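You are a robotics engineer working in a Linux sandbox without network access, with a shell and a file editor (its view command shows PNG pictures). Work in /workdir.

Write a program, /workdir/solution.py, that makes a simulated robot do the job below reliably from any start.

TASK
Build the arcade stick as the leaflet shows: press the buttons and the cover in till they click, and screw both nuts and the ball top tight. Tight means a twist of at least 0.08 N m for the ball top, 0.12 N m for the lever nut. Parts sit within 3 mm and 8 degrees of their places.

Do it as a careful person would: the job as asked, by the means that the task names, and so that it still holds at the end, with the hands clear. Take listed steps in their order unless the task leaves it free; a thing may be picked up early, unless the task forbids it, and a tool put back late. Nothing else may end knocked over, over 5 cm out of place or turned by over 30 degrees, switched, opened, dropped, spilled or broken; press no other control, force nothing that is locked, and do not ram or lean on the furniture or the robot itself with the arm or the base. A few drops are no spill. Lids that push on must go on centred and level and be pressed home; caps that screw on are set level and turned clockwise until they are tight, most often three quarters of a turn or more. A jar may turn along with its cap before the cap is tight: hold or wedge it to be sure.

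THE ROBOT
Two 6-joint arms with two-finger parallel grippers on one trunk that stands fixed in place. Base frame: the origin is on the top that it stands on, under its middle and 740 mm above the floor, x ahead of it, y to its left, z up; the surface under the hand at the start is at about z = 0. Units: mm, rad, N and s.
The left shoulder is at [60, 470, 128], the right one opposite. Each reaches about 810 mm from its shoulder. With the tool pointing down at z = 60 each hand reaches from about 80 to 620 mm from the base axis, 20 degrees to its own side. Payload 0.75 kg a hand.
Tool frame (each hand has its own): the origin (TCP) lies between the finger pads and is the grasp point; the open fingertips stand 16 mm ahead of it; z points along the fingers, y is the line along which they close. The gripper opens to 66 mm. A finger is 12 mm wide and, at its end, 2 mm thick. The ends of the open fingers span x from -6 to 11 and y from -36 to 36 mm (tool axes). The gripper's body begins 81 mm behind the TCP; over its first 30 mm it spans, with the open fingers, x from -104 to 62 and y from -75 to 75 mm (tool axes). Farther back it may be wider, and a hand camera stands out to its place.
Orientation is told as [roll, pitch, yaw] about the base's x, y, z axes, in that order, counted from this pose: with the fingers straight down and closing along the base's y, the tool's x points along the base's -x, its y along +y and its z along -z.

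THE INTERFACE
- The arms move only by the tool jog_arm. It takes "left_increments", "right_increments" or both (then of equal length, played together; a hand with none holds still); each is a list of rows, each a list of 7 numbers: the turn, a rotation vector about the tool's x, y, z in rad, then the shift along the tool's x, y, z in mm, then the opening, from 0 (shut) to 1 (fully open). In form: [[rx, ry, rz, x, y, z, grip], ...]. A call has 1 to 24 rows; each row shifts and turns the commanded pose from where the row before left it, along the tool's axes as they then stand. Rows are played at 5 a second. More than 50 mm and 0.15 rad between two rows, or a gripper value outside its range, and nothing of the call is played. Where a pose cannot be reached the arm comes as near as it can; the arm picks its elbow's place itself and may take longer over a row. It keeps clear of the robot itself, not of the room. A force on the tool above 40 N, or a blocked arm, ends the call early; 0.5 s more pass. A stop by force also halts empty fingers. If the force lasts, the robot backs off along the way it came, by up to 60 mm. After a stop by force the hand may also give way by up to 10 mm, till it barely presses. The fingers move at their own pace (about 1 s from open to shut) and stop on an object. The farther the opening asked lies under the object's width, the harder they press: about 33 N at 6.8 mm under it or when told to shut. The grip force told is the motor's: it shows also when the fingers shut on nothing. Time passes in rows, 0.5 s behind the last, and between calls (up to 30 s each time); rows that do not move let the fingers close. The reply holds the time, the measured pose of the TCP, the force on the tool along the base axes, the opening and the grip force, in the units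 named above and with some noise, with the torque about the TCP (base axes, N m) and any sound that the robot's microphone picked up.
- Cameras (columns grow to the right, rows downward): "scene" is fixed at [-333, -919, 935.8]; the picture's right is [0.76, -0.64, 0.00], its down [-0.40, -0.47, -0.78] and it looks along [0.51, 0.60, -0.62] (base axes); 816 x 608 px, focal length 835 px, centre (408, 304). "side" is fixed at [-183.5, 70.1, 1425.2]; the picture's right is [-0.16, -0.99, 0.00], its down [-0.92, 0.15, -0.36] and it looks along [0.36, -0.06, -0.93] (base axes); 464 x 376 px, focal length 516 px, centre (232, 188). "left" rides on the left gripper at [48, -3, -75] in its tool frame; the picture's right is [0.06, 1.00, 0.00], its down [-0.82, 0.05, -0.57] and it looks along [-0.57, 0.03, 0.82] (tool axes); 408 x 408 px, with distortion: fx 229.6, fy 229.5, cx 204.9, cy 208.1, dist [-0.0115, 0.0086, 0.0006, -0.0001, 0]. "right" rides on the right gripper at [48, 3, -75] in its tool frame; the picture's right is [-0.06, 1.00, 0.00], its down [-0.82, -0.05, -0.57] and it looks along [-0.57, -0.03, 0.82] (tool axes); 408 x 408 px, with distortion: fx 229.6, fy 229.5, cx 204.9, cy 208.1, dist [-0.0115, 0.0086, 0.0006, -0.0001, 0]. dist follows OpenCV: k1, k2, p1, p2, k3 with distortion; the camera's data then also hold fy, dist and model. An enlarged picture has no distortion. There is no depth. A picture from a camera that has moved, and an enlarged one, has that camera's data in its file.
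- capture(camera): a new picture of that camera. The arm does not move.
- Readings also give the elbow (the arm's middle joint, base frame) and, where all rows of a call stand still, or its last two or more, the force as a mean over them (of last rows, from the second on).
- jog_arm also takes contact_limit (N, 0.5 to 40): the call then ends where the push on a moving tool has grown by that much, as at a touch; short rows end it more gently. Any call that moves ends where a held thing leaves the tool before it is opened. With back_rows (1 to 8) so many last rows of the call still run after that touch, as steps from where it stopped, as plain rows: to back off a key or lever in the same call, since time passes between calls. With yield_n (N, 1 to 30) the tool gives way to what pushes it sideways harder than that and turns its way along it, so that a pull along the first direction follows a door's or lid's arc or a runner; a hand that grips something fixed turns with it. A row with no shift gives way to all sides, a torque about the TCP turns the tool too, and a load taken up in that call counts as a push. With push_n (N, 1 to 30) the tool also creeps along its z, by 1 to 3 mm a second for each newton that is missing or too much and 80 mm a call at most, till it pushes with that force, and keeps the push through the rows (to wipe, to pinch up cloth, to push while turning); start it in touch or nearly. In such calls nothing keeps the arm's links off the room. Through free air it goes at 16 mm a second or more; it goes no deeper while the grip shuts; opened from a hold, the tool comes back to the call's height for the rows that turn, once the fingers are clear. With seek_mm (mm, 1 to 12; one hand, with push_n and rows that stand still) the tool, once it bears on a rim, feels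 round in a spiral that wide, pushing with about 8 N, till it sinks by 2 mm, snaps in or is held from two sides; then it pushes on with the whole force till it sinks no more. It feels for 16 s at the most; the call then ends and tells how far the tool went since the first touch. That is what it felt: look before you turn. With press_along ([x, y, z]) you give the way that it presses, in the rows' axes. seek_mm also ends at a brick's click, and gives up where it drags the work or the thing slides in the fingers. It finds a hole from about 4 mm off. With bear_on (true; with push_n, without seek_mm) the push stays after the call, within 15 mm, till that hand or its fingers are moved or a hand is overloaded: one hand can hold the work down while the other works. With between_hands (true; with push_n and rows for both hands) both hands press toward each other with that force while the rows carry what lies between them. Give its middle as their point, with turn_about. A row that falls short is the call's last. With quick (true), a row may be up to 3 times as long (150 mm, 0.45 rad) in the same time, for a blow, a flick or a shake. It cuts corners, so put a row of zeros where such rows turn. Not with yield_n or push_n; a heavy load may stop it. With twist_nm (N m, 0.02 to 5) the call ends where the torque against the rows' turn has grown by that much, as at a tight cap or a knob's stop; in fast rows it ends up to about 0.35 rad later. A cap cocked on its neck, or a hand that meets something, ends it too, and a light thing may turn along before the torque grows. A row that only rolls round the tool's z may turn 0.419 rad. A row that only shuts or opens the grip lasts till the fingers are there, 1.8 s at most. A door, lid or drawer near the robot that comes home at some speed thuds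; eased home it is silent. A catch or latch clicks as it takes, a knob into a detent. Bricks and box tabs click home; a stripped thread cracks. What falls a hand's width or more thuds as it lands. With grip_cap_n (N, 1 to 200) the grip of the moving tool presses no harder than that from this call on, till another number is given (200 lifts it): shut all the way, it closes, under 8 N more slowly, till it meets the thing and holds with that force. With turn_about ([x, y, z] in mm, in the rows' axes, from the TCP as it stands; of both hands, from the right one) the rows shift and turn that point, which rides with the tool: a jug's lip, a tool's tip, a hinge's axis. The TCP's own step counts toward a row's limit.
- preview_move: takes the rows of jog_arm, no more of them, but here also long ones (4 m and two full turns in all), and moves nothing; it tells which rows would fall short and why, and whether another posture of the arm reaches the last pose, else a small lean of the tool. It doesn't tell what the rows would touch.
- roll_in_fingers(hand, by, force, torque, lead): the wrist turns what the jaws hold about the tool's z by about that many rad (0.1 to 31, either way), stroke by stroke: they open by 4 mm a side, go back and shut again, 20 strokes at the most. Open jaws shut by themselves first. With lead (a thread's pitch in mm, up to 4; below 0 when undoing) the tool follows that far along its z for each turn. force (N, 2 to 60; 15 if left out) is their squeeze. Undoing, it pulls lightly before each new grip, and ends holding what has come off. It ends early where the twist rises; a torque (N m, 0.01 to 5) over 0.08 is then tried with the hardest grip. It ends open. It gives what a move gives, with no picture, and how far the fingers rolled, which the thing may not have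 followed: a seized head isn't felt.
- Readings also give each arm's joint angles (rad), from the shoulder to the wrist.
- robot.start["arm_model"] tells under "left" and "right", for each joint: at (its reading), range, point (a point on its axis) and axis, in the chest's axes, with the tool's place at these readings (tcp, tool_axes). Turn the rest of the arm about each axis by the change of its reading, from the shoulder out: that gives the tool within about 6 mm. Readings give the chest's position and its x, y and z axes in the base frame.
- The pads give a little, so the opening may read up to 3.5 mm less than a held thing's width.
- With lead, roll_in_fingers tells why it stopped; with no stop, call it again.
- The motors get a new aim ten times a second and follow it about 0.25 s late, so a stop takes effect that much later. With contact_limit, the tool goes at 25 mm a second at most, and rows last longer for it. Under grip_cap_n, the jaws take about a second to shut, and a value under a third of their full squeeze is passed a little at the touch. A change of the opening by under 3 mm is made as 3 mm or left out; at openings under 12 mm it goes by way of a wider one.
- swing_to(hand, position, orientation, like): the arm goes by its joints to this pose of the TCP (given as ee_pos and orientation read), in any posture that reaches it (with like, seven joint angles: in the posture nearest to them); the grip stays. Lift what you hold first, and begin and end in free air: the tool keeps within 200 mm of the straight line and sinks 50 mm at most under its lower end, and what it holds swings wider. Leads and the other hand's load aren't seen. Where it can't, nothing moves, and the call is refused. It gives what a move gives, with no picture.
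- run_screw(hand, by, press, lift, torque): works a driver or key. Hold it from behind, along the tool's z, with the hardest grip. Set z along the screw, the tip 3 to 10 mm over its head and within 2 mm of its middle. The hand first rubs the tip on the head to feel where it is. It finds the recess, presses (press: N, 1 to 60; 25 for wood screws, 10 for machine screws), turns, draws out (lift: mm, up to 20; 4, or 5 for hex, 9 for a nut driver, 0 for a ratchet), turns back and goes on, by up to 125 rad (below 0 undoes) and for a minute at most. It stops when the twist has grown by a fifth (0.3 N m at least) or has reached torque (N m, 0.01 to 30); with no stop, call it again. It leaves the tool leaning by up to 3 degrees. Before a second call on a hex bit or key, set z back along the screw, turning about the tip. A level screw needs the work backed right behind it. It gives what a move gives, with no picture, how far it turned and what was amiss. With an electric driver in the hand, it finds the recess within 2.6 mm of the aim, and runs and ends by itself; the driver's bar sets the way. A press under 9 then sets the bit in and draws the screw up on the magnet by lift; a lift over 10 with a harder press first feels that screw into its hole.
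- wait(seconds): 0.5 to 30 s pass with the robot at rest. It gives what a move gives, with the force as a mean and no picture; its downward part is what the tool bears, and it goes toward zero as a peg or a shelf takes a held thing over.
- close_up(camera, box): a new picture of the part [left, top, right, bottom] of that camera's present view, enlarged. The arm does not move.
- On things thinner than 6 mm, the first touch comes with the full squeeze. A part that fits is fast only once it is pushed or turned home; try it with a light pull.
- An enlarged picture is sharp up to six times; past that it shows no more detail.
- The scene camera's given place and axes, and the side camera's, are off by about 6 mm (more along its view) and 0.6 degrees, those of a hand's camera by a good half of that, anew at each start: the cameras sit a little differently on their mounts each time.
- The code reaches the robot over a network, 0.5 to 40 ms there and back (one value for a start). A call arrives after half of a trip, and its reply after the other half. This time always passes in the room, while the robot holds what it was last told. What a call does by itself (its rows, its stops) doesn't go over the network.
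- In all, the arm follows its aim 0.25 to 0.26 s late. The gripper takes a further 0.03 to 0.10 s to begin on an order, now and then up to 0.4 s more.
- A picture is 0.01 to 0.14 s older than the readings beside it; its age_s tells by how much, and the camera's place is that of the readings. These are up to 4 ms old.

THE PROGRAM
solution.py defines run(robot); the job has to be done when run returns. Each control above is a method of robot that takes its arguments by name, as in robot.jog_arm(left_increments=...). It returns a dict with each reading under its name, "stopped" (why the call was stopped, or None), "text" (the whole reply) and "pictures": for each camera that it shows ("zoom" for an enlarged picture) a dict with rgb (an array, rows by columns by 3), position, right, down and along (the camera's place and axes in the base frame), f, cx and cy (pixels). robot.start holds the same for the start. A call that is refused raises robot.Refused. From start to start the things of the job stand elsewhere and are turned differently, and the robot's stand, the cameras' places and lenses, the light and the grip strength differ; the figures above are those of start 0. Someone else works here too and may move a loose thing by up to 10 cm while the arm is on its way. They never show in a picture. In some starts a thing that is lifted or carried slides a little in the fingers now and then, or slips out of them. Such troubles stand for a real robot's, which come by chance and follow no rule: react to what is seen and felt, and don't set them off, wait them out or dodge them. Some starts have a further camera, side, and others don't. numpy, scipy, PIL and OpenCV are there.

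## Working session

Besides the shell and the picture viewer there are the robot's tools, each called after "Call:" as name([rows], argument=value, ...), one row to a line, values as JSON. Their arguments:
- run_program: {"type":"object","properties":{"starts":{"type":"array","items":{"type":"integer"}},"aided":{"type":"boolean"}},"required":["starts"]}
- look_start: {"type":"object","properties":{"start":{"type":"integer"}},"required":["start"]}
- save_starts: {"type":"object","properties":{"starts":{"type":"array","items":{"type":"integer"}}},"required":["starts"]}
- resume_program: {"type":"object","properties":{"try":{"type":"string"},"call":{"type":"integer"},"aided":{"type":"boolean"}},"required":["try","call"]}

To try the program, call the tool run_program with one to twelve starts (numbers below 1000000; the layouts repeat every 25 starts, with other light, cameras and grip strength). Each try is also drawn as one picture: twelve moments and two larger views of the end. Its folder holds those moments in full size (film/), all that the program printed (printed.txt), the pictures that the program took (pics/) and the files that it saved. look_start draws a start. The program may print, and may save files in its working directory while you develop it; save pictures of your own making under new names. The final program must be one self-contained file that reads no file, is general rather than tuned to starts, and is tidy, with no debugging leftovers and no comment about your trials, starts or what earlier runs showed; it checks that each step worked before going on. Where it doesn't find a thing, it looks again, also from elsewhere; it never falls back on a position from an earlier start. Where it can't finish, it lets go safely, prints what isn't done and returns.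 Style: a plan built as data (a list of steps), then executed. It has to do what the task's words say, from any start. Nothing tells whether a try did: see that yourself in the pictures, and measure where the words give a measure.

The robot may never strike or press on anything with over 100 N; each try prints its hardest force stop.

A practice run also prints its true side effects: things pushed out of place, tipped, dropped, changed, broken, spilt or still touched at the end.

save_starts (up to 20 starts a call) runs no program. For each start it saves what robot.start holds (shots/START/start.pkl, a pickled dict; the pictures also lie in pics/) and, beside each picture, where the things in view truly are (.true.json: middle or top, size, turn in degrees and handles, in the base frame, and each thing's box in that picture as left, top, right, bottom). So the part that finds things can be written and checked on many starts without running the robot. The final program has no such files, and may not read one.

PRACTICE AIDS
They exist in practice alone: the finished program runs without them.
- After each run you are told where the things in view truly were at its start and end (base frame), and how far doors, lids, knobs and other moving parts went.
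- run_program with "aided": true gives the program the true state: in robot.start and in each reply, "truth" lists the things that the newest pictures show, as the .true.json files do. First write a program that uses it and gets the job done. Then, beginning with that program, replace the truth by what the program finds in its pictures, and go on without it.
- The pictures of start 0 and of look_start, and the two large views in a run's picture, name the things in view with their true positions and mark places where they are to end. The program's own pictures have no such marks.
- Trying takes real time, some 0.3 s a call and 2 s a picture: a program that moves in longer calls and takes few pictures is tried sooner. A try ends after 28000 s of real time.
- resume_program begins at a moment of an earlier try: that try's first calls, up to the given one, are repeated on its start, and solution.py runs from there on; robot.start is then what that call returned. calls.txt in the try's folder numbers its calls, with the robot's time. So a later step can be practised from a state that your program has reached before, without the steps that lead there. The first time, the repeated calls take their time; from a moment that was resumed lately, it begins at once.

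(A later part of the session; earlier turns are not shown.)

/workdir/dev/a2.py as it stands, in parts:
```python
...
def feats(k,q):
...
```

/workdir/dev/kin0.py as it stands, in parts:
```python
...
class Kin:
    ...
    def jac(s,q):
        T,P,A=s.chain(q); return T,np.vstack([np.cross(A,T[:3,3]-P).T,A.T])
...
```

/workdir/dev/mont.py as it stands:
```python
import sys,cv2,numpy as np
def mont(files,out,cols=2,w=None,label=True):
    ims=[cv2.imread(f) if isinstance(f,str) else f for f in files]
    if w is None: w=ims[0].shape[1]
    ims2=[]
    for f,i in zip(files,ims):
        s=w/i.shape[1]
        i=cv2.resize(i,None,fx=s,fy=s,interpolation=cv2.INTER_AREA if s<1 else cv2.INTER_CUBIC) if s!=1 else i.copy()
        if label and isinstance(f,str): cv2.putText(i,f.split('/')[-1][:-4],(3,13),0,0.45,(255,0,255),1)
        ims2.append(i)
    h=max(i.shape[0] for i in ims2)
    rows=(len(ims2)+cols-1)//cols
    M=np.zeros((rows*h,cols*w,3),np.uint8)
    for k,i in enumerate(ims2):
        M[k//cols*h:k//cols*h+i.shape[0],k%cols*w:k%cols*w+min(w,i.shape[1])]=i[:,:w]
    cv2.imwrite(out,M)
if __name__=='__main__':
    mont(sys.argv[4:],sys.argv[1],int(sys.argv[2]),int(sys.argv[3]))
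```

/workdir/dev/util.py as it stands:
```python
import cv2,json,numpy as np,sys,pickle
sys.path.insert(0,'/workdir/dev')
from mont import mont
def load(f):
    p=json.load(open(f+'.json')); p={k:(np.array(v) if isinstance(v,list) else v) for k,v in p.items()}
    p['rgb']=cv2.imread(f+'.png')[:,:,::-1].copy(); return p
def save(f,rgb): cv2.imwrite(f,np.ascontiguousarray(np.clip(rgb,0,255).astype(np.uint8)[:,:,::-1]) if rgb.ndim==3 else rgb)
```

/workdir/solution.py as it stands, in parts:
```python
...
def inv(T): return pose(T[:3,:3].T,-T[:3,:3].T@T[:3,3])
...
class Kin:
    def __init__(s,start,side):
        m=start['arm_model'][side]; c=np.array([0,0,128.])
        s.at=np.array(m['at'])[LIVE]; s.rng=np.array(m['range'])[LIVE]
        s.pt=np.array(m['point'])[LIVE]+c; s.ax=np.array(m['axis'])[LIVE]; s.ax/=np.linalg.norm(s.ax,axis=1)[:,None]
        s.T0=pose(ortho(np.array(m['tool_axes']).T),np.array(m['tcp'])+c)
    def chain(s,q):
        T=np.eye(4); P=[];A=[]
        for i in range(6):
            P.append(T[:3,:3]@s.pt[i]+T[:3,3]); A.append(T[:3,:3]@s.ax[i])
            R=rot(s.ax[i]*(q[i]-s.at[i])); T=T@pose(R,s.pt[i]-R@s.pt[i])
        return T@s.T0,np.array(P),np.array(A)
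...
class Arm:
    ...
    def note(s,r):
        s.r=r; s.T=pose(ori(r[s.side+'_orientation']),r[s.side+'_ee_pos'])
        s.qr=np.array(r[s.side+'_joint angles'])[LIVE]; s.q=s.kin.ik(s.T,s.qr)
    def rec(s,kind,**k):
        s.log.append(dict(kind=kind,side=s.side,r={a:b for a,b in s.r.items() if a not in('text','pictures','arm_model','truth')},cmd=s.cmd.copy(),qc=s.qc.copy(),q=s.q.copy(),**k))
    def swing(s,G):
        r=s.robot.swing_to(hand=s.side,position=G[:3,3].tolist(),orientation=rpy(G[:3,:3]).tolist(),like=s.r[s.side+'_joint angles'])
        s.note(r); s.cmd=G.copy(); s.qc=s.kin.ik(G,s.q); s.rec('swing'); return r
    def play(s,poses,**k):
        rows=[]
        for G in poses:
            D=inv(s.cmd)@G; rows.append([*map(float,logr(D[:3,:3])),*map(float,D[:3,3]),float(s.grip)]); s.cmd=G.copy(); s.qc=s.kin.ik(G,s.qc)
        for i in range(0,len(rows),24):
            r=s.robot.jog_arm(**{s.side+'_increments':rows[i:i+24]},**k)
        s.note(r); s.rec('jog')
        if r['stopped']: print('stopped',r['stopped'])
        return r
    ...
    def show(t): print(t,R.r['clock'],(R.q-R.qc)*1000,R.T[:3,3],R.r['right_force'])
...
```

```bash
cd /workdir; cat > dev/a4.py <<'EOF'
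from util import *
from kin0 import *
np.set_printoptions(precision=2,suppress=True,linewidth=170)
exec(open('dev/a2.py').read().split('for s in (1,7,8)')[0].split("D=pickle")[1].split('\n',1)[1])
st=pickle.load(open('shots/1/start.pkl','rb'))
for f in ('007_start1','005_start5','006_start1','006_start7','006_start8'):
  log=pickle.load(open(f'runs/{f}/log.pkl','rb'))
  for side in ('left','right'):
    k=Kin(st,side); E=[];TA=[];G=[];S=[];qp=None;Rr=[]
    for e in log:
        if e.get('side')!=side or e['kind']=='pic': continue
        if e['r']['stopped']: break
        T,J=k.jac(e['q']); w=np.r_[e['r'][side+'_force'],np.array(e['r'][side+'_wrist_torque'])*1000]
        TA.append(J.T@w/1000); E.append((e['q']-e['qc'])*1000); G.append(feats(k,e['q'])); S.append((e['q']-qp)*1000 if qp is not None else np.zeros(6)); qp=e['q']
    if len(E)<20: continue
    E,TA,G,S=map(np.array,(E,TA,G,S)); print(f,side,len(E))
    for j in range(6):
        A=np.c_[E[:,j],G[:,j]+1e-9,np.ones(len(E))]; x=np.linalg.lstsq(A,TA[:,j],rcond=1e-4)[0]
        m=np.abs(S[:,j])>30; s=np.sign(S[m,j]); g=G[m,j]
        B=np.c_[np.ones(m.sum()),g,s,s*abs(g)] if j in (1,) else np.c_[np.ones(m.sum()),s]; y=np.linalg.lstsq(B,E[m,j],rcond=1e-4)[0]
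        if f[2]!='5' or 1: print('  ',j,'kp',round(x[0]*1000,1),'g',x[1:],'rms',np.std(A@x-TA[:,j]).round(3),'| err model',y,np.std(B@y-E[m,j]).round(1),'G',G[:,j].min().round(2),G[:,j].max().round(2))
EOF
python3 dev/a4.py 2>/dev/null | awk 'NR<=7|| (NR>=15 && NR<=21) || NR>=29'
```

```text
007_start1 right 107
   0 kp 20.5 g [-0.   -0.01] rms 0.201 | err model [-0.15 -3.07] 0.9 G 0.0 0.0
   1 kp 23.9 g [ 0.2  -0.78] rms 0.474 | err model [ 5.07  8.11 -7.52 -4.91] 1.3 G 0.89 2.83
   2 kp 136.0 g [ 0.06 -0.63] rms 0.573 | err model [ 4.95 -9.63] 2.7 G 1.07 1.32
   3 kp 1.6 g [ 0.   -0.03] rms 0.1 | err model [0. 0.] nan G -0.0 0.0
   4 kp -44.5 g [31.35  0.38] rms 0.449 | err model [ 2.26 -4.7 ] 2.1 G -0.02 -0.0
   5 kp 2.0 g [0. 0.] rms 0.023 | err model [-0.23 -4.5 ] 0.9 G -0.0 0.0
006_start1 left 23
   0 kp 34.3 g [-0.   -0.12] rms 0.181 | err model [-0.36 -2.82] 1.2 G 0.0 0.0
   1 kp -14.9 g [0.2  0.16] rms 0.58 | err model [ 4.26  8.26 -8.26 -4.27] 3.7 G 0.95 3.08
   2 kp 76.5 g [  9.47 -12.96] rms 1.309 | err model [ 6.27 -7.42] 8.3 G 1.25 1.34
   3 kp 9.1 g [-5.11 -0.07] rms 0.084 | err model [-1.16 -1.16] 0.0 G -0.05 0.0
   4 kp -17.3 g [94.42  0.86] rms 0.989 | err model [-1.32 -3.04] 6.2 G -0.02 0.01
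   5 kp 1.5 g [-0.    0.01] rms 0.017 | err model [ 0.17 -3.8 ] 3.8 G -0.0 0.0
006_start7 left 40
   0 kp 3.4 g [0.   0.03] rms 0.249 | err model [ -8.27 -11.1 ] 39.5 G 0.0 0.0
   1 kp 1.6 g [ 0.25 -0.29] rms 0.493 | err model [ 71.92 -20.57 -62.19  18.04] 62.1 G 0.4 3.23
   2 kp 23.8 g [ 11.27 -14.94] rms 1.278 | err model [  1.26 -17.89] 40.0 G 1.29 1.4
   3 kp -0.5 g [-0.81 -0.03] rms 0.119 | err model [  5.98 -12.55] 29.9 G -0.11 0.06
   4 kp -37.7 g [0.44 0.05] rms 0.96 | err model [-1.87 -6.1 ] 15.0 G -0.05 0.06
   5 kp 0.1 g [-0.   -0.01] rms 0.023 | err model [-16.82 -20.22] 85.2 G -0.0 0.0
006_start7 right 47
   0 kp 7.5 g [0.   0.08] rms 0.211 | err model [-2.5 -2.8] 2.7 G 0.0 0.0
   1 kp -12.6 g [0.2  0.13] rms 0.314 | err model [-0.34 10.13 -5.49 -5.74] 3.1 G 0.56 3.01
   2 kp 149.5 g [-4.79  5.87] rms 0.781 | err model [ 4.31 -6.74] 4.3 G 1.23 1.41
   3 kp -19.1 g [1.63 0.05] rms 0.102 | err model [ 1.22 -3.81] 3.4 G -0.11 0.07
   4 kp -34.6 g [-1.96 -0.01] rms 0.866 | err model [ 0.82 -1.94] 3.4 G -0.08 0.07
   5 kp 0.3 g [ 0. -0.] rms 0.021 | err model [-0.79 -5.24] 3.7 G -0.0 0.0
006_start8 left 23
   0 kp -10.3 g [-0.   -0.01] rms 0.268 | err model [-0.49 -2.06] 1.9 G 0.0 0.0
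   1 kp -9.9 g [ 0.44 -0.44] rms 0.528 | err model [  8.03   6.34 -12.33  -2.69] 3.1 G 0.96 3.08
   2 kp 99.5 g [ 6.25 -8.74] rms 1.226 | err model [ 8.11 -7.56] 7.8 G 1.26 1.34
   3 kp -0.0 g [-0.28  0.02] rms 0.111 | err model [-1.52 -1.52] 0.0 G -0.05 0.0
   4 kp -59.7 g [111.88   1.08] rms 1.062 | err model [-1.99 -3.86] 5.5 G -0.02 0.01
   5 kp -0.2 g [-0.    0.01] rms 0.019 | err model [ 1.09 -3.52] 3.3 G -0.0 0.0
006_start8 right 47
   0 kp 21.6 g [-0.   -0.01] rms 0.244 | err model [ 0.34 -2.38] 1.8 G 0.0 0.0
   1 kp -4.2 g [ 0.24 -0.12] rms 0.307 | err model [ 6.7   6.21 -0.18 -8.5 ] 8.2 G 0.54 3.31
   2 kp 21.8 g [-1.78  2.28] rms 1.315 | err model [ 7.93 -9.07] 16.2 G 1.23 1.41
   3 kp -4.1 g [ 0.79 -0.01] rms 0.139 | err model [-1.19 -2.76] 2.4 G -0.11 0.08
   4 kp -18.5 g [-3.46 -0.04] rms 0.85 | err model [-2.41 -5.01] 9.1 G -0.08 0.07
   5 kp 2.1 g [ 0.   -0.01] rms 0.022 | err model [ 0.86 -4.  ] 3.0 G -0.0 0.0
```

```bash
cd /workdir; mkdir -p src
cat > src/a_geometry.py <<'EOF'
"""Builds the arcade stick of the leaflet with two arms and their hand cameras.

Each arm first calibrates itself against the case.  Every part is then found, picked, measured
in the fingers, brought to its place on the case as the camera sees it, seated and checked.
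Units are mm, rad, N and s; a pose is a 4 x 4 matrix.
"""
from dataclasses import dataclass, field

import cv2
import numpy as np
from scipy.optimize import least_squares
from scipy.spatial.transform import Rotation

DEG = np.pi / 180
DOWN = np.diag([-1.0, 1.0, -1.0])
UP = np.array([0.0, 0.0, 1.0])


class Trouble(Exception):
    """A step did not work out."""


# ---------------------------------------------------------------- poses

def turn(vector):
    return cv2.Rodrigues(np.array(vector, float))[0]


def turn_of(matrix):
    return Rotation.from_matrix(matrix[:3, :3]).as_rotvec()


def pose(rotation, position):
    matrix = np.eye(4)
    matrix[:3, :3], matrix[:3, 3] = rotation, position
    return matrix


def shift(x, y, z):
    return pose(np.eye(3), (x, y, z))


def level(x, y, z, yaw=0.0):
    return pose(turn(UP * yaw), (x, y, z))


def twist(step):
    """The pose of a shift (first three numbers) and a rotation vector (last three)."""
    return pose(turn(step[3:]), step[:3])


def twist_of(matrix):
    return np.r_[matrix[:3, 3], turn_of(matrix)]


def inverse(matrix):
    return pose(matrix[:3, :3].T, -matrix[:3, :3].T @ matrix[:3, 3])


def carry(matrix, points):
    return np.asarray(points, float) @ matrix[:3, :3].T + matrix[:3, 3]


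def from_axes(axes, position):
    left, _, right = np.linalg.svd(np.array(axes, float).T)
    return pose(left @ right, position)


def tool_pose(position, yaw, pitch=0.0):
    """Fingers down; the camera looks along yaw, and a positive pitch leans the fingers that way."""
    return pose(turn(UP * yaw) @ turn((0, -pitch, 0)) @ DOWN, position)


def yaw_of(matrix):
    return np.arctan2(-matrix[0, 1], matrix[1, 1])


def tilt_of(matrix):
    return np.arccos(min(1.0, abs(matrix[2, 2])))


def wrap(angle, period=2 * np.pi):
    return (angle + period / 2) % period - period / 2


def length(vectors):
    return np.linalg.norm(vectors, axis=-1)


def unit(vectors):
    return vectors / (length(vectors)[..., None] + 1e-12)


# ---------------------------------------------------------------- shapes

@dataclass
class Prism:
    """An upright box with rounded corners; a cylinder where the rounding takes the whole width."""
    wide: float
    deep: float
    low: float
    high: float
    rounding: float = 0.0
    x: float = 0.0
    y: float = 0.0

    def distance(self, points):
        dx = np.abs(points[..., 0] - self.x) - self.wide / 2 + self.rounding
        dy = np.abs(points[..., 1] - self.y) - self.deep / 2 + self.rounding
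        side = np.hypot(np.maximum(dx, 0), np.maximum(dy, 0)) + np.minimum(np.maximum(dx, dy), 0) - self.rounding
        cap = np.maximum(self.low - points[..., 2], points[..., 2] - self.high)
        return np.hypot(np.maximum(side, 0), np.maximum(cap, 0)) + np.minimum(np.maximum(side, cap), 0)

    def rim(self, z, step):
        """Rows of point and tangent round the prism at a height, counterclockwise."""
        a, b, r = self.wide / 2 - self.rounding, self.deep / 2 - self.rounding, self.rounding
        rows = []
        for k, (x, y) in enumerate(((a, b), (-a, b), (-a, -b), (a, -b))):
            t = (k + spread(r * np.pi / 2, step)) * np.pi / 2
            rows.append(np.c_[x + r * np.cos(t), y + r * np.sin(t), 0 * t, -np.sin(t), np.cos(t), 0 * t])
            out = np.array([-np.sin(k * np.pi / 2), np.cos(k * np.pi / 2), 0]) * r
            end = (-x, y, 0) if k % 2 == 0 else (x, -y, 0)
            rows.append(stroke(out + (x, y, 0), out + end, step))
        return np.vstack(rows) + (self.x, self.y, z, 0, 0, 0)

    def edges(self, eye, step):
        rows = [self.rim(self.high, step)]
        if self.high > self.low:
            rows.append(self.rim(self.low, step))
            fine = self.rim(0.0, 0.25)
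            facing = np.cross(fine[:, 3:], UP) @ eye > (np.cross(fine[:, 3:], UP) * fine[:, :3]).sum(1)
            for x, y in fine[facing != np.roll(facing, 1), :2]:
                rows.append(stroke((x, y, self.low), (x, y, self.high), step))
        return np.vstack(rows)


@dataclass
class Sphere:
    radius: float
    z: float

    def distance(self, points):
        return length(points - UP * self.z) - self.radius

    def edges(self, eye, step):
        sight = eye - UP * self.z
        ratio = self.radius / length(sight)
        across = unit(np.cross(sight, (0.1, 1.0, 0.2)))
        over = unit(np.cross(sight, across))
        t = 2 * np.pi * spread(2 * np.pi * self.radius, step)[:, None]
        ring = self.radius * np.sqrt(1 - ratio ** 2) * (np.cos(t) * across + np.sin(t) * over)
        return np.c_[UP * self.z + sight * ratio ** 2 + ring, np.cos(t) * over - np.sin(t) * across]


def cylinder(diameter, low, high, x=0.0, y=0.0):
    return Prism(diameter, diameter, low, high, diameter / 2, x, y)


def spread(size, step):
    count = int(size / step + 0.5)
    return (np.arange(count) + 0.5) / max(count, 1)


def stroke(start, end, step):
    start, end = np.array(start, float), np.array(end, float)
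    t = spread(length(end - start), step)[:, None]
    return np.c_[start + t * (end - start), 0 * t + unit(end - start)]


def distance_to(solids, points):
    return np.min([solid.distance(points) for solid in solids], axis=0)


def hidden(solids, eye, points):
    """Which points lie behind or in the solids, as seen from the eye."""
    along = np.r_[np.arange(0.0, 12, 0.75), np.arange(12.0, 70, 2)]
    rays = points[:, None] + along[:, None] * unit(eye - points)[:, None]
    return distance_to(solids, rays).min(1) < -0.15
EOF
cat > src/b_vision.py <<'EOF'


# ---------------------------------------------------------------- pictures

class View:
    """A picture, its lens, and the pose of its camera."""

    def __init__(self, picture):
        self.rgb = picture["rgb"]
        self.focal = np.array([picture["f"], picture.get("fy", picture["f"])])
        self.centre = np.array([picture["cx"], picture["cy"]]) - 0.5
        self.dist = np.array(picture.get("dist", np.zeros(5)), float)
        self.told = from_axes([picture["right"], picture["down"], picture["along"]], picture["position"])
        self.pose = self.told
        self.joints = None
        self.free = np.ones(self.rgb.shape[:2], np.float32)
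        logs = np.log(cv2.GaussianBlur(self.rgb.astype(np.float32), (0, 0), 0.6) + 20)
        red, green, blue = cv2.split(logs)
        self.tones = np.dstack([(red + green + blue) / 3, 2 * (red - blue), 2 * green - red - blue])

    def pixels(self, points):
        """Where points given in the camera's frame show."""
        flat = points[..., :2] / np.maximum(points[..., 2:], 1)
        x, y = flat[..., :1], flat[..., 1:]
        r2 = np.minimum(x * x + y * y, 3)
        k1, k2, p1, p2, k3 = self.dist
        skew = np.concatenate([2 * p1 * x * y + p2 * (r2 + 2 * x * x), p1 * (r2 + 2 * y * y) + 2 * p2 * x * y], -1)
        return (flat * (1 + r2 * (k1 + r2 * (k2 + r2 * k3))) + skew) * self.focal + self.centre

    def sample(self, image, pixels, border=cv2.BORDER_REPLICATE):
        grid = np.atleast_3d(pixels.astype(np.float32)).reshape(len(pixels), -1, 2)
        values = cv2.remap(image, grid, None, cv2.INTER_LINEAR, borderMode=border)
        return values.reshape(pixels.shape[:-1] + image.shape[2:])

    def shows(self, points):
        """Which points of the camera's frame are in the picture and not behind the fingers."""
        return (points[..., 2] > 20) & (self.sample(self.free, self.pixels(points), cv2.BORDER_CONSTANT) > 0.99)

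    def cover(self, polygon, margin):
        corners = np.round(np.clip(self.pixels(polygon), -4000, 4000)).astype(np.int32)
        cv2.fillPoly(self.free, [corners], 0)
        cv2.polylines(self.free, [corners], True, 0, max(1, int(2 * margin)))


@dataclass
class Fit:
    """A model's pose in the camera's frame, with how well its edges were found."""
    seen: np.ndarray
    weight: np.ndarray
    matched: int
    tried: int

    @property
    def share(self):
        return self.matched / max(self.tried, 1)


def find_edges(view, pixels, normals, contrast, reach):
    """The likeliest edge along each normal: its offset and how far it is to be trusted."""
    offsets = np.arange(-int(4 * reach) - 3, int(4 * reach) + 4) * 0.5
    tones = view.sample(view.tones, pixels[:, None] + offsets[:, None] * normals[:, None])
    change, offsets = tones[:, 2:] - tones[:, :-2], offsets[1:-1]
    strength = np.where(contrast.any(1)[:, None], np.maximum((change * contrast[:, None]).sum(2), 0), length(change))
    peak = (strength[:, 1:-1] >= strength[:, :-2]) & (strength[:, 1:-1] > strength[:, 2:])
    score = (np.minimum(strength, 0.25 + 0.1 * strength) * np.exp(-0.5 * (offsets / reach) ** 2))[:, 1:-1] * peak
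    row, best = np.arange(len(pixels)), score.argmax(1)
    before, top, after = (strength[row, best + k] for k in range(3))
    fine = 0.25 * np.clip((before - after) / (before - 2 * top + after - 1e-9), -1, 1)
    return offsets[best + 1] + fine, peak[row, best] * np.clip((top - 0.02) / 0.1, 0, 1)


def fit_edges(view, edges, prior, sigma, reaches, start=None):
    """Moves a model onto the picture's edges.

    edges(seen) gives rows of point, tangent and expected contrast in the model's frame; prior is the
    expected pose in the camera's frame, sigma its spread, and reaches are the search widths in pixels.
    """
    seen = prior if start is None else start
    stiffness = np.diag(1 / np.array(sigma, float) ** 2)
    rows = None
    for stage, reach in enumerate(reaches):
        if stage % 2 == 0:
            rows = edges(seen)
        if len(rows) < 6:
            return Fit(seen, np.zeros((6, 6)), 0, len(rows))
        points = rows[:, :3]
        pixels = view.pixels(carry(seen, points))
        along = unit(view.pixels(carry(seen, points + 0.1 * rows[:, 3:6])) - pixels)
        normals = np.c_[-along[:, 1], along[:, 0]]
        offsets, trust = find_edges(view, pixels, normals, rows[:, 6:], reach)
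        goals = pixels + offsets[:, None] * normals
        for _ in range(3):
            spots = carry(seen, points)
            miss = ((view.pixels(spots) - goals) * normals).sum(1)
            pull = normals * view.focal / spots[:, 2:]
            pull = np.c_[pull, -(pull * spots[:, :2]).sum(1) / spots[:, 2]] @ seen[:3, :3]
            slope = np.c_[pull, np.cross(points, pull)]
            share = trust / (1 + (3 * miss / reach) ** 2) ** 2 / max(1, reach / 2) ** 2
            weight = slope.T @ (slope * share[:, None])
            gradient = slope.T @ (share * miss) + stiffness @ twist_of(inverse(prior) @ seen)
            seen = seen @ twist(-np.linalg.solve(weight + stiffness, gradient))
    return Fit(seen, weight, int(((trust > 0.15) & (np.abs(miss) < reaches[-1] / 2)).sum()), len(rows))


def with_contrast(rows, contrast=(0.0, 0.0, 0.0)):
    return np.c_[rows, np.tile(contrast, (len(rows), 1))]


def flatten(view, seen, xs, ys):
    """The picture laid onto the plane z = 0 of a frame: its pixels, and where it is seen."""
    x, y = np.meshgrid(xs, ys)
    points = carry(seen, np.dstack([x, y, 0 * x]))
    return view.pixels(points), (view.shows(points) & (length(points) < 620)).astype(np.float32)


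# ---------------------------------------------------------------- the case

CASE_HEIGHT = 50.0
LARGE_HOLES = [(-6, -17), (-6, -58), (35, -5), (35, -46), (76, -5), (76, -46), (117, -12), (117, -53)]
SMALL_HOLES = [(35, 62), (76, 62), (117, 62)]
BOARD_POCKET = Prism(76, 44, 0, 0, 0.01, -82, 62)
LEVER_POCKET = Prism(58, 58, 0, 0, 0.01, -92, -26)
STUDS = [(-92, 14), (-92, -66)]
CASE_BODY = Prism(300, 190, -CASE_HEIGHT, 0, 12)
OPENINGS = ([cylinder(30.4, 0, 0, *hole) for hole in LARGE_HOLES]
            + [cylinder(24.4, 0, 0, *hole) for hole in SMALL_HOLES] + [BOARD_POCKET, LEVER_POCKET])
STRIPE = [(150, 43.7), (-24.5, 43.7), (-42.8, 19), (-42.8, -58), (-60.5, -74), (-150, -74),
          (-150, -83), (-59.5, -83), (-40.5, -65), (-40.5, 18), (-23.5, 34.8), (150, 34.8)]
DARKER, LESS_ORANGE = (-1.0, 0.0, 0.0), (-0.4, -0.9, 0.0)
STRIPE_EDGES = [((148, 43.7), (-22, 43.7), DARKER), ((-22, 34.8), (148, 34.8), LESS_ORANGE),
                ((-61, -74), (-148, -74), DARKER), ((-148, -82.9), (-61, -82.9), LESS_ORANGE),
                ((-40.5, -56), (-40.5, 17), DARKER), ((-42.8, 17), (-42.8, -56), DARKER)]
CASE_EDGES = np.vstack([with_contrast(shape.rim(0, 2.5)) for shape in OPENINGS + [CASE_BODY]]
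                       + [with_contrast(stroke((*a, 0), (*b, 0), 2.5), tone) for a, b, tone in STRIPE_EDGES])


def band_pass(image, known):
    def mean(width):
        return cv2.GaussianBlur(image * known, (0, 0), width) / (cv2.GaussianBlur(known, (0, 0), width) + 1e-3)
    return (mean(1) - mean(6)) * known


def case_pattern():
    """How warm the colours of the case's top are, in cells of 2 mm."""
    x, y = np.meshgrid(np.arange(-149.5, 150), np.arange(-94.5, 95))
    warmth = (distance_to(OPENINGS, np.dstack([x, y, 0 * x])) <= 0).astype(np.float32)
    cv2.fillPoly(warmth, [np.round(np.array(STRIPE) + (149.5, 94.5)).astype(np.int32)], 3)
    warmth = cv2.resize(warmth, None, fx=0.5, fy=0.5, interpolation=cv2.INTER_AREA)
    return band_pass(warmth, np.ones_like(warmth))


def search_case(view, seen, reach, yaws):
    """Rough poses of the case near an expected one, the best match first."""
    pattern = case_pattern()
    found = []
    for yaw in yaws:
        for scale in (-0.06, 0.0, 0.06):
            trial = seen @ level(0, 0, scale * inverse(seen)[2, 3], yaw)
            pixels, known = flatten(view, trial, np.arange(-149.0 - reach, 150 + reach, 2),
                                    np.arange(-94.0 - reach, 95 + reach, 2))
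            warmth = np.clip(band_pass(view.sample(view.tones, pixels)[..., 1], known), -0.5, 0.5)
            energy = ((cv2.matchTemplate(warmth ** 2, np.ones_like(pattern), cv2.TM_CCORR) + 5)
                      * (cv2.matchTemplate(known, pattern ** 2, cv2.TM_CCORR) + 50))
            _, score, _, (i, j) = cv2.minMaxLoc(cv2.matchTemplate(warmth, pattern, cv2.TM_CCORR) / np.sqrt(energy))
            found.append((score, trial @ shift(2 * i - reach, 2 * j - reach, 0)))
    return [trial for _, trial in sorted(found, key=lambda entry: -entry[0])]


def case_edges(view, covers=()):
    """The edges of the case that show; covers are pairs of a pose on the case and solids."""
    def edges(seen):
        rows = CASE_EDGES[view.shows(carry(seen, CASE_EDGES[:, :3]))]
        for place, solids in covers:
            into = inverse(place)
            points = carry(into, rows[:, :3])
            near = np.flatnonzero(distance_to(solids, points) < 70)
            rows = np.delete(rows, near[hidden(solids, (into @ inverse(seen))[:3, 3], points[near])], 0)
        return rows
    return edges
EOF
cat > src/c_hand.py <<'EOF'


# ---------------------------------------------------------------- arms

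LIVE_JOINTS = [0, 1, 3, 4, 5, 6]
FULL_OPENING = 66.0
TIP = 16.0
FINGER = np.array([[9.9, 13.54, -10], [5.0, 1.52, TIP], [5.0, 0, TIP], [-4.9, -0.11, 15.8], [-16.1, 3.0, -15]])
FINGER_SHADOW = np.array([[17, 40, -42], [10, 13.6, -10], [5, 1.6, TIP], [5, 0, TIP], [-5, -0.1, TIP],
                          [-31, 7, -57], [-20, 40, -57]])


def finger(outline, width, side):
    return (outline + (0, width / 2, 0)) * (1, side, 1)


class Chain:
    """The kinematics of an arm as its motors read it."""

    def __init__(self, model, chest):
        self.at = np.array(model["at"])[LIVE_JOINTS]
        self.limits = np.array(model["range"])[LIVE_JOINTS]
        self.points = carry(chest, model["point"])[LIVE_JOINTS]
        self.axes = unit(np.array(model["axis"])[LIVE_JOINTS] @ chest[:3, :3].T)
        self.tool = chest @ from_axes(model["tool_axes"], model["tcp"])
        self.shoulder = self.points[1]

    def frames(self, joints):
        """The tool's pose, and a point on the axis of each joint with that axis."""
        rotation, origin = np.eye(3), np.zeros(3)
        points, axes = [], []
        for point, axis, angle in zip(self.points, self.axes, joints - self.at):
            points.append(rotation @ point + origin)
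            axes.append(rotation @ axis)
            rotation = rotation @ turn(axis * angle)
            origin = points[-1] - rotation @ point
        return pose(rotation, origin) @ self.tool, np.array(points), np.array(axes)

    def forward(self, joints):
        return self.frames(joints)[0]

    def jacobian(self, joints):
        tool, points, axes = self.frames(joints)
        return tool, np.vstack([np.cross(axes, tool[:3, 3] - points).T, axes.T])

    def bearing(self, position):
        return np.arctan2(*(position - self.shoulder)[1::-1])

    def solve(self, goal, seed=None):
        """The joint angles for a pose, or None where the arm does not reach it."""
        if seed is None:
            seed = self.at.copy()
            seed[0] += self.axes[0, 2] * wrap(self.bearing(goal[:3, 3]) - self.bearing(self.tool[:3, 3]))
            tool, _, axes = self.frames(seed)
            seed[5] = wrap(seed[5] + axes[5, 2] * wrap(yaw_of(goal) - yaw_of(tool)))
        joints = np.array(seed, float)
        scale = np.array([1, 1, 1, 200, 200, 200.0])
        for _ in range(30):
            tool, slope = self.jacobian(joints)
            miss = scale * np.r_[goal[:3, 3] - tool[:3, 3], turn_of(goal[:3, :3] @ tool[:3, :3].T)]
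            if length(miss) < 0.003:
                return joints
            slope = slope * scale[:, None]
            step = np.linalg.solve(slope.T @ slope + np.eye(6), slope.T @ miss)
            joints += step * min(1, 0.4 / np.abs(step).max())
        return None

    def load(self, joints):
        """How heavily the arm's weight bears on the shoulder."""
        _, points, axes = self.frames(joints)
        outward = np.cross(axes[1], UP)
        return (0.75 * (points[2] - points[1]) + 1.35 * (points[4] - points[1])) @ outward / 300


class Hand:
    """An arm with its gripper and camera.  Poses are true ones, as far as the calibration tells."""

    ERROR_SPREAD = np.r_[np.array([1, 1, 1.5, 3, 3, 3]) * DEG, 2, 2, 2, 0.3 * DEG, 0.3 * DEG, 0.01 * DEG,
                         4, 4, 4, np.full(3, 0.4 * DEG), 0.1 * DEG]

    def __init__(self, robot, side):
        start = robot.start
        self.robot, self.side = robot, side
        self.chain = Chain(start["arm_model"][side], from_axes(start["chest axes"], start["chest position"]))
        self.note(start)
        self.told_mount = inverse(self.chain.forward(self.joints)) @ View(start["pictures"][side]).told
        self.errors = np.zeros(len(self.ERROR_SPREAD))
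        self.command = None
        self.grip = 1.0
        self.way = np.zeros(6)
        self.learnt = np.zeros((2, 6))
        self.held = None

    # what the readings mean

    def note(self, reply):
        self.reply = reply
        told = pose(Rotation.from_euler("xyz", self.reading("orientation")).as_matrix() @ DOWN, self.reading("ee_pos"))
        rough = np.array(self.reading("joint angles"))[LIVE_JOINTS]
        fine = self.chain.solve(told, rough)
        self.joints = rough if fine is None else fine
        self.width = self.reading("width")
        return reply

    def reading(self, name):
        return self.reply[f"{self.side}_{name}"]

    def bias(self, joints):
        return self.errors[:6] + np.eye(6)[1] * self.errors[18] * self.chain.load(joints)

    @property
    def base(self):
        foot = shift(*self.chain.shoulder)
        return foot @ twist(self.errors[6:12]) @ inverse(foot)

    @property
    def mount(self):
        return self.told_mount @ twist(self.errors[12:18])

    def pose_at(self, joints):
        return self.base @ self.chain.forward(joints + self.bias(joints))

    @property
    def pose(self):
        return self.pose_at(self.joints)

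    def joints_for(self, goal, seed=None):
        true = self.chain.solve(inverse(self.base) @ goal, None if seed is None else seed + self.errors[:6])
        return None if true is None else true - self.bias(true)

    # seeing

    def look(self, box=None):
        if box is None:
            return self.view_of(self.robot.capture(camera=self.side)["pictures"][self.side])
        return self.view_of(self.robot.close_up(camera=self.side, box=box)["pictures"]["zoom"])

    def view_of(self, picture):
        view = View(picture)
        joints = self.chain.solve(view.told @ inverse(self.told_mount), self.joints)
        view.joints = self.joints = self.joints if joints is None else joints
        view.pose = self.pose @ self.mount
        margin = (1.0 if self.errors.any() else 7.0) * view.focal[0] / 100
        for side in (-1, 1):
            view.cover(carry(inverse(self.mount), finger(FINGER_SHADOW, self.width, side)), margin)
        view.free[:2] = view.free[-2:] = view.free[:, :2] = view.free[:, -2:] = 0
        return view

    def find_fingers(self, view):
        """Fits the outline of the open fingers, which tells how the camera sits on the gripper."""
        rows = []
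        for side in (-1, 1):
            corners = finger(FINGER, self.width, side)[::side]
            rows += [stroke(a, b, 0.7) for a, b in zip(corners, corners[1:])]
        rows = with_contrast(np.vstack(rows), DARKER)
        bare = View.__new__(View)
        bare.__dict__.update(view.__dict__, free=np.ones_like(view.free))
        prior, sigma = inverse(self.told_mount), (4, 4, 4, 0.5 * DEG, 0.5 * DEG, 0.5 * DEG)
        fits = [fit_edges(bare, lambda seen: rows[bare.shows(carry(seen, rows[:, :3]))], prior, sigma,
                          (12, 8, 5, 3, 2, 1.5), prior @ shift(x, y, 0)) for x in (-5, 0, 5) for y in (-5, 0, 5)]
        return max(fits, key=lambda fit: fit.matched)

    # moving

    def lag(self, joints, way):
        """How far each joint stays from its command when it last moved the given way (+1 or -1)."""
        load = self.chain.load(joints)
        sag = np.array([0, 5 + 8 * load, 5, 0, 1.5, 0])
        friction = np.array([2.7, 7.5 + 4.8 * abs(load), 9, 3.5, 4.5, 4.3])
        learnt = self.learnt[0] * (1 - way) / 2 + self.learnt[1] * (1 + way) / 2
        return (sag - way * friction) / 1000 + learnt

    def anchor(self):
        """Gives the arm a command that is known, without moving it; only in free air."""
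        self.way = np.zeros(6)
        command = self.chain.forward(self.joints - self.lag(self.joints, self.way))
        self.note(self.robot.swing_to(hand=self.side, position=command[:3, 3].tolist(), like=self.reading("joint angles"),
                                      orientation=Rotation.from_matrix(command[:3, :3] @ DOWN).as_euler("xyz").tolist()))
        self.command = command

    def jog(self, rows, **options):
        return self.note(self.robot.jog_arm(**{self.side + "_increments": rows}, **options))

    def send(self, commands, **options):
        """Plays commanded joint angles, a row each; tells whether they were played to the end."""
        rows = []
        for joints in commands:
            goal = self.chain.forward(joints)
            step = twist_of(inverse(self.command) @ goal)
            count = int(max(length(step[:3]) / 48, length(step[3:]) / 0.145)) + 1
            start = self.command
            for k in range(1, count + 1):
                between = start @ twist(step * k / count)
                row = twist_of(inverse(self.command) @ between)
                rows.append([*row[3:].tolist(), *row[:3].tolist(), self.grip])
                self.command = between
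        for first in range(0, len(rows), 24):
            if self.jog(rows[first:first + 24], **options)["stopped"]:
                self.command = None
                return False
        return True

    def follow(self, path, rest=1, extra=0.0, **options):
        """Leads the joints through a path of readings, making up for their sag and friction."""
        if self.command is None:
            self.anchor()
        commands, last = [], self.joints
        for joints in path:
            change = joints - last
            self.way = np.where(np.abs(change) > 0.0006, np.sign(change), self.way if len(commands) else 0)
            last = np.where(np.abs(change) > 0.0006, joints, last)
            commands.append(joints - self.lag(joints, self.way) + extra)
        return self.send(commands + commands[-1:] * rest, **options)

    def learn(self, goal, start):
        moved = (np.abs(goal - start) > 0.004) & (self.way != 0)
        for row, way in enumerate((-1, 1)):
            self.learnt[row] += 0.4 * np.clip(self.joints - goal, -0.008, 0.008) * (moved & (self.way == way))

    def route(self, goal, start=None, pace=35.0):
        """Joint angles on the way to goal joint angles, along an arc round the shoulder."""
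        start = self.joints if start is None else start
        ends = np.array([self.chain.forward(joints)[:3, 3] for joints in (start, goal)])
        bearings = np.unwrap([self.chain.bearing(end) for end in ends])
        radii = length((ends - self.chain.shoulder)[:, :2])
        size = max(length(ends[1] - ends[0]) / pace, np.abs(goal - start).max() / 0.11)
        count = int(1.3 * size) + 1
        path = []
        for t in np.arange(1, count) / count:
            t = t - 0.3 * np.sin(2 * np.pi * t) / (2 * np.pi)
            seed = start + t * (goal - start)
            bearing, radius, z = (a + t * (b - a) for a, b in (bearings, radii, ends[:, 2]))
            x, y = self.chain.shoulder[:2] + radius * np.array([np.cos(bearing), np.sin(bearing)])
            joints = self.chain.solve(pose(self.chain.forward(seed)[:3, :3], (x, y, z)), seed)
            path.append(seed if joints is None else joints)
        return path + [goal]

    def go(self, goal, pace=35.0, rest=1):
        """Moves through free air to a pose near the present posture."""
        joints, start = self.joints_for(goal, self.joints), self.joints
        if joints is None:
            raise Trouble(f"the {self.side} hand cannot reach there")
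        if not self.follow(self.route(joints, pace=pace), rest):
            raise Trouble(f"the {self.side} hand was stopped: {self.reply['stopped']}")
        self.learn(joints, start)

    def set_opening(self, width, rows=4):
        self.grip = float(np.clip(width / FULL_OPENING, 0, 1))
        self.jog([[0, 0, 0, 0, 0, 0, self.grip]] * rows)


def calibrate(hands, fingers, sightings, case):
    """Finds the arms' errors and the case's pose that best explain the sightings of both."""
    def root(fit, shift_floor, turn_floor, scale):
        floor = np.diag(np.repeat([shift_floor, turn_floor], 3) ** 2)
        spread_ = np.linalg.inv(fit.weight + np.diag([1e-3] * 3 + [10] * 3)) * scale ** 2 + floor
        return np.linalg.cholesky(np.linalg.inv(spread_)).T

    finger_roots = [root(fingers[hand], 0.1, 0.1 * DEG, 1.0) for hand in hands]
    case_roots = [root(fit, 0.35, 0.1 * DEG, 1.5) for _, _, fit in sightings]
    size = len(Hand.ERROR_SPREAD)

    def apply(values):
        for k, hand in enumerate(hands):
            hand.errors = values[3 + k * size:3 + (k + 1) * size] * Hand.ERROR_SPREAD
        return case @ level(10 * values[0], 10 * values[1], 0, 3 * DEG * values[2])

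    def misses(values):
        placed = apply(values)
        rows = [values[:3] / 5, values[3:]]
        rows += [scale @ twist_of(inverse(fingers[hand].seen) @ inverse(hand.mount))
                 for hand, scale in zip(hands, finger_roots)]
        for (hand, joints, fit), scale in zip(sightings, case_roots):
            miss = scale @ twist_of(inverse(hand.pose_at(joints) @ hand.mount @ fit.seen) @ placed)
            rows.append(miss / (1 + miss @ miss / 100) ** 0.25)
        return np.concatenate(rows)

    first = np.concatenate([np.zeros(3)] + [hand.errors / Hand.ERROR_SPREAD for hand in hands])
    return apply(least_squares(misses, first, method="lm", xtol=1e-4, ftol=1e-4).x)
EOF
cat > dev/build.sh <<'EOF'
#!/bin/bash
# usage: dev/build.sh [extra files appended]
cd /workdir; cat src/*.py "$@" > solution.py; cat src/*.py > dev/sol.py; python3 -m py_compile solution.py && wc -l solution.py
EOF
chmod +x dev/build.sh; dev/build.sh
cat > dev/t1.py <<'EOF'
from util import *
from sol import *
import time
np.set_printoptions(precision=2,suppress=True,linewidth=170)
class R: pass
for s in range(0,40,2):
    r=R(); r.start=pickle.load(open(f'shots/{s}/start.pkl','rb'))
    for side in ('left','right'):
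        h=Hand(r,side); v=h.view_of(r.start['pictures'][side]); t=time.time(); f=h.find_fingers(v)
        x=twist_of(inverse(h.told_mount)@inverse(f.seen)); print(s,side,f.matched,f.tried,x[:3],x[3:]/DEG,h.told_mount[:3,3],round(time.time()-t,2),end=' | ')
    print()
EOF
python3 dev/t1.py | cut -c1-200
```

```text
636 solution.py
0 left 20 210 [ 4.85 -1.13 -1.64] [0.03 0.03 0.02] [ 47.72  -3.   -75.2 ] 0.09 | 0 right 48 210 [6.18 0.53 4.5 ] [ 0.03  0.05 -0.18] [ 47.38   2.78 -73.54] 0.09 | 
2 left 19 210 [ 7.29  0.67 -1.9 ] [-0.01  0.07 -0.29] [ 47.48  -2.97 -75.1 ] 0.09 | 2 right 18 210 [ 0.07 -7.65 -1.21] [ 0.01  0.01 -0.05] [ 47.67   3.01 -73.92] 0.09 | 
4 left 31 210 [-5.89  5.22  1.94] [-0.01 -0.07  0.22] [ 47.53  -2.7  -75.11] 0.1 | 4 right 36 210 [ 4.95 -3.   -3.18] [-0.03  0.01  0.01] [ 47.57   3.38 -73.97] 0.09 | 
6 left 31 210 [-6.23 -4.2  -3.6 ] [-0.01  0.01  0.05] [ 48.17  -3.12 -75.19] 0.1 | 6 right 33 210 [-3.85 -7.64  0.34] [ 0.03 -0.01  0.12] [ 48.25   2.66 -73.39] 0.1 | 
8 left 24 210 [ 4.62 -2.89 -0.47] [ 0.02  0.01 -0.07] [ 47.57  -2.65 -75.11] 0.1 | 8 right 20 210 [ 6.99  1.63 -2.46] [-0.02  0.01 -0.21] [ 47.42   2.88 -73.68] 0.1 | 
10 left 29 210 [ 4.13 -5.17 -0.37] [ 0.02  0.03 -0.01] [ 48.58  -3.13 -74.97] 0.1 | 10 right 34 210 [-3.26 -1.49 -2.  ] [0.   0.02 0.01] [ 48.56   3.02 -73.4 ] 0.1 | 
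12 left 30 210 [-0.76  1.84  1.9 ] [-0.02 -0.04  0.08] [ 47.68  -3.25 -75.21] 0.1 | 12 right 21 210 [ 2.8  -0.32 -2.13] [-0.01 -0.   -0.06] [ 47.56   2.28 -73.38] 0.1 | 
14 left 36 210 [ 4.23  7.11 -0.93] [ 0.   -0.02  0.21] [ 48.17  -2.94 -75.39] 0.1 | 14 right 37 210 [-2.47  4.41  1.84] [-0.02 -0.03  0.03] [ 48.45   3.24 -73.3 ] 0.1 | 
16 left 17 210 [-7.28 -5.76 -2.41] [-0.03  0.    0.11] [ 47.98  -2.82 -75.5 ] 0.1 | 16 right 17 210 [-5.89 -4.24 -3.  ] [-0.01 -0.04  0.02] [ 48.32   2.64 -73.59] 0.1 | 
18 left 35 210 [-1.99  5.97  0.73] [-0.01 -0.04  0.11] [ 48.12  -3.03 -74.9 ] 0.08 | 18 right 36 210 [ 9.36  1.27 -1.54] [-0.01  0.06 -0.11] [ 48.57   2.57 -73.39] 0.09 | 
20 left 32 210 [ 5.2  -5.29 -3.19] [ 0.01  0.   -0.07] [ 48.18  -2.5  -75.  ] 0.1 | 20 right 20 210 [ 6.39 -0.72 -0.06] [-0.    0.08 -0.16] [ 48.15   3.17 -73.79] 0.09 | 
22 left 15 210 [4.63 2.83 3.42] [0.   0.04 0.  ] [ 48.03  -3.12 -75.3 ] 0.08 | 22 right 20 210 [-4.06  2.78 -3.02] [ 0.01 -0.02 -0.05] [ 47.81   2.06 -73.49] 0.09 | 
24 left 20 210 [-1.04  2.   -2.51] [-0.02  0.02 -0.05] [ 47.78  -3.07 -75.2 ] 0.09 | 24 right 19 210 [ 1.33 -6.86 -2.04] [ 0.05  0.04 -0.  ] [ 48.46   2.16 -73.29] 0.09 | 
26 left 18 210 [-4.19 -8.28 -0.61] [ 0.02 -0.02  0.08] [ 47.88  -2.9  -74.91] 0.09 | 26 right 35 210 [ 3.37  1.22 -4.51] [ 0.01 -0.    0.02] [ 47.36   2.83 -73.81] 0.08 | 
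28 left 22 210 [-0.51  1.16 -0.49] [ 0.02 -0.01 -0.05] [ 47.72  -3.24 -75.  ] 0.1 | 28 right 9 210 [5.58 3.81 2.11] [-0.02  0.05 -0.06] [ 47.24   2.69 -73.93] 0.1 | 
30 left 49 210 [ 4.12 -5.97 -1.72] [-0.01  0.03  0.05] [ 48.07  -2.79 -75.3 ] 0.09 | 30 right 23 210 [ 7.67 -1.7  -2.04] [0.02 0.07 0.01] [ 48.54   3.38 -73.33] 0.08 | 
32 left 37 210 [ 7.58 -7.09  2.65] [-0.01  0.04 -0.05] [ 47.98  -2.45 -75.  ] 0.08 | 32 right 36 210 [ 3.48 -0.23  2.16] [-0.01  0.   -0.1 ] [ 48.05   3.63 -73.41] 0.08 | 
34 left 23 210 [ 2.53 -7.43 -2.65] [ 0.02  0.01 -0.11] [ 47.9   -2.73 -74.95] 0.09 | 34 right 16 210 [-3.95  4.22  2.33] [ 0.01 -0.03  0.05] [ 47.81   3.46 -73.71] 0.09 | 
36 left 36 210 [ 6.69 -4.98 -6.98] [-0.04  0.04  0.04] [ 48.02  -2.92 -75.3 ] 0.09 | 36 right 27 210 [ 4.24 -0.3  -0.43] [ 0.02  0.02 -0.  ] [ 48.11   3.26 -73.8 ] 0.09 | 
38 left 26 210 [ 1.13 -9.23 -4.8 ] [ 0.01  0.01 -0.01] [ 47.75  -2.8  -74.97] 0.08 | 38 right 23 210 [-6.46  2.61  4.  ] [ 0.01 -0.05  0.08] [ 47.39   2.58 -73.74] 0.08 | 
```

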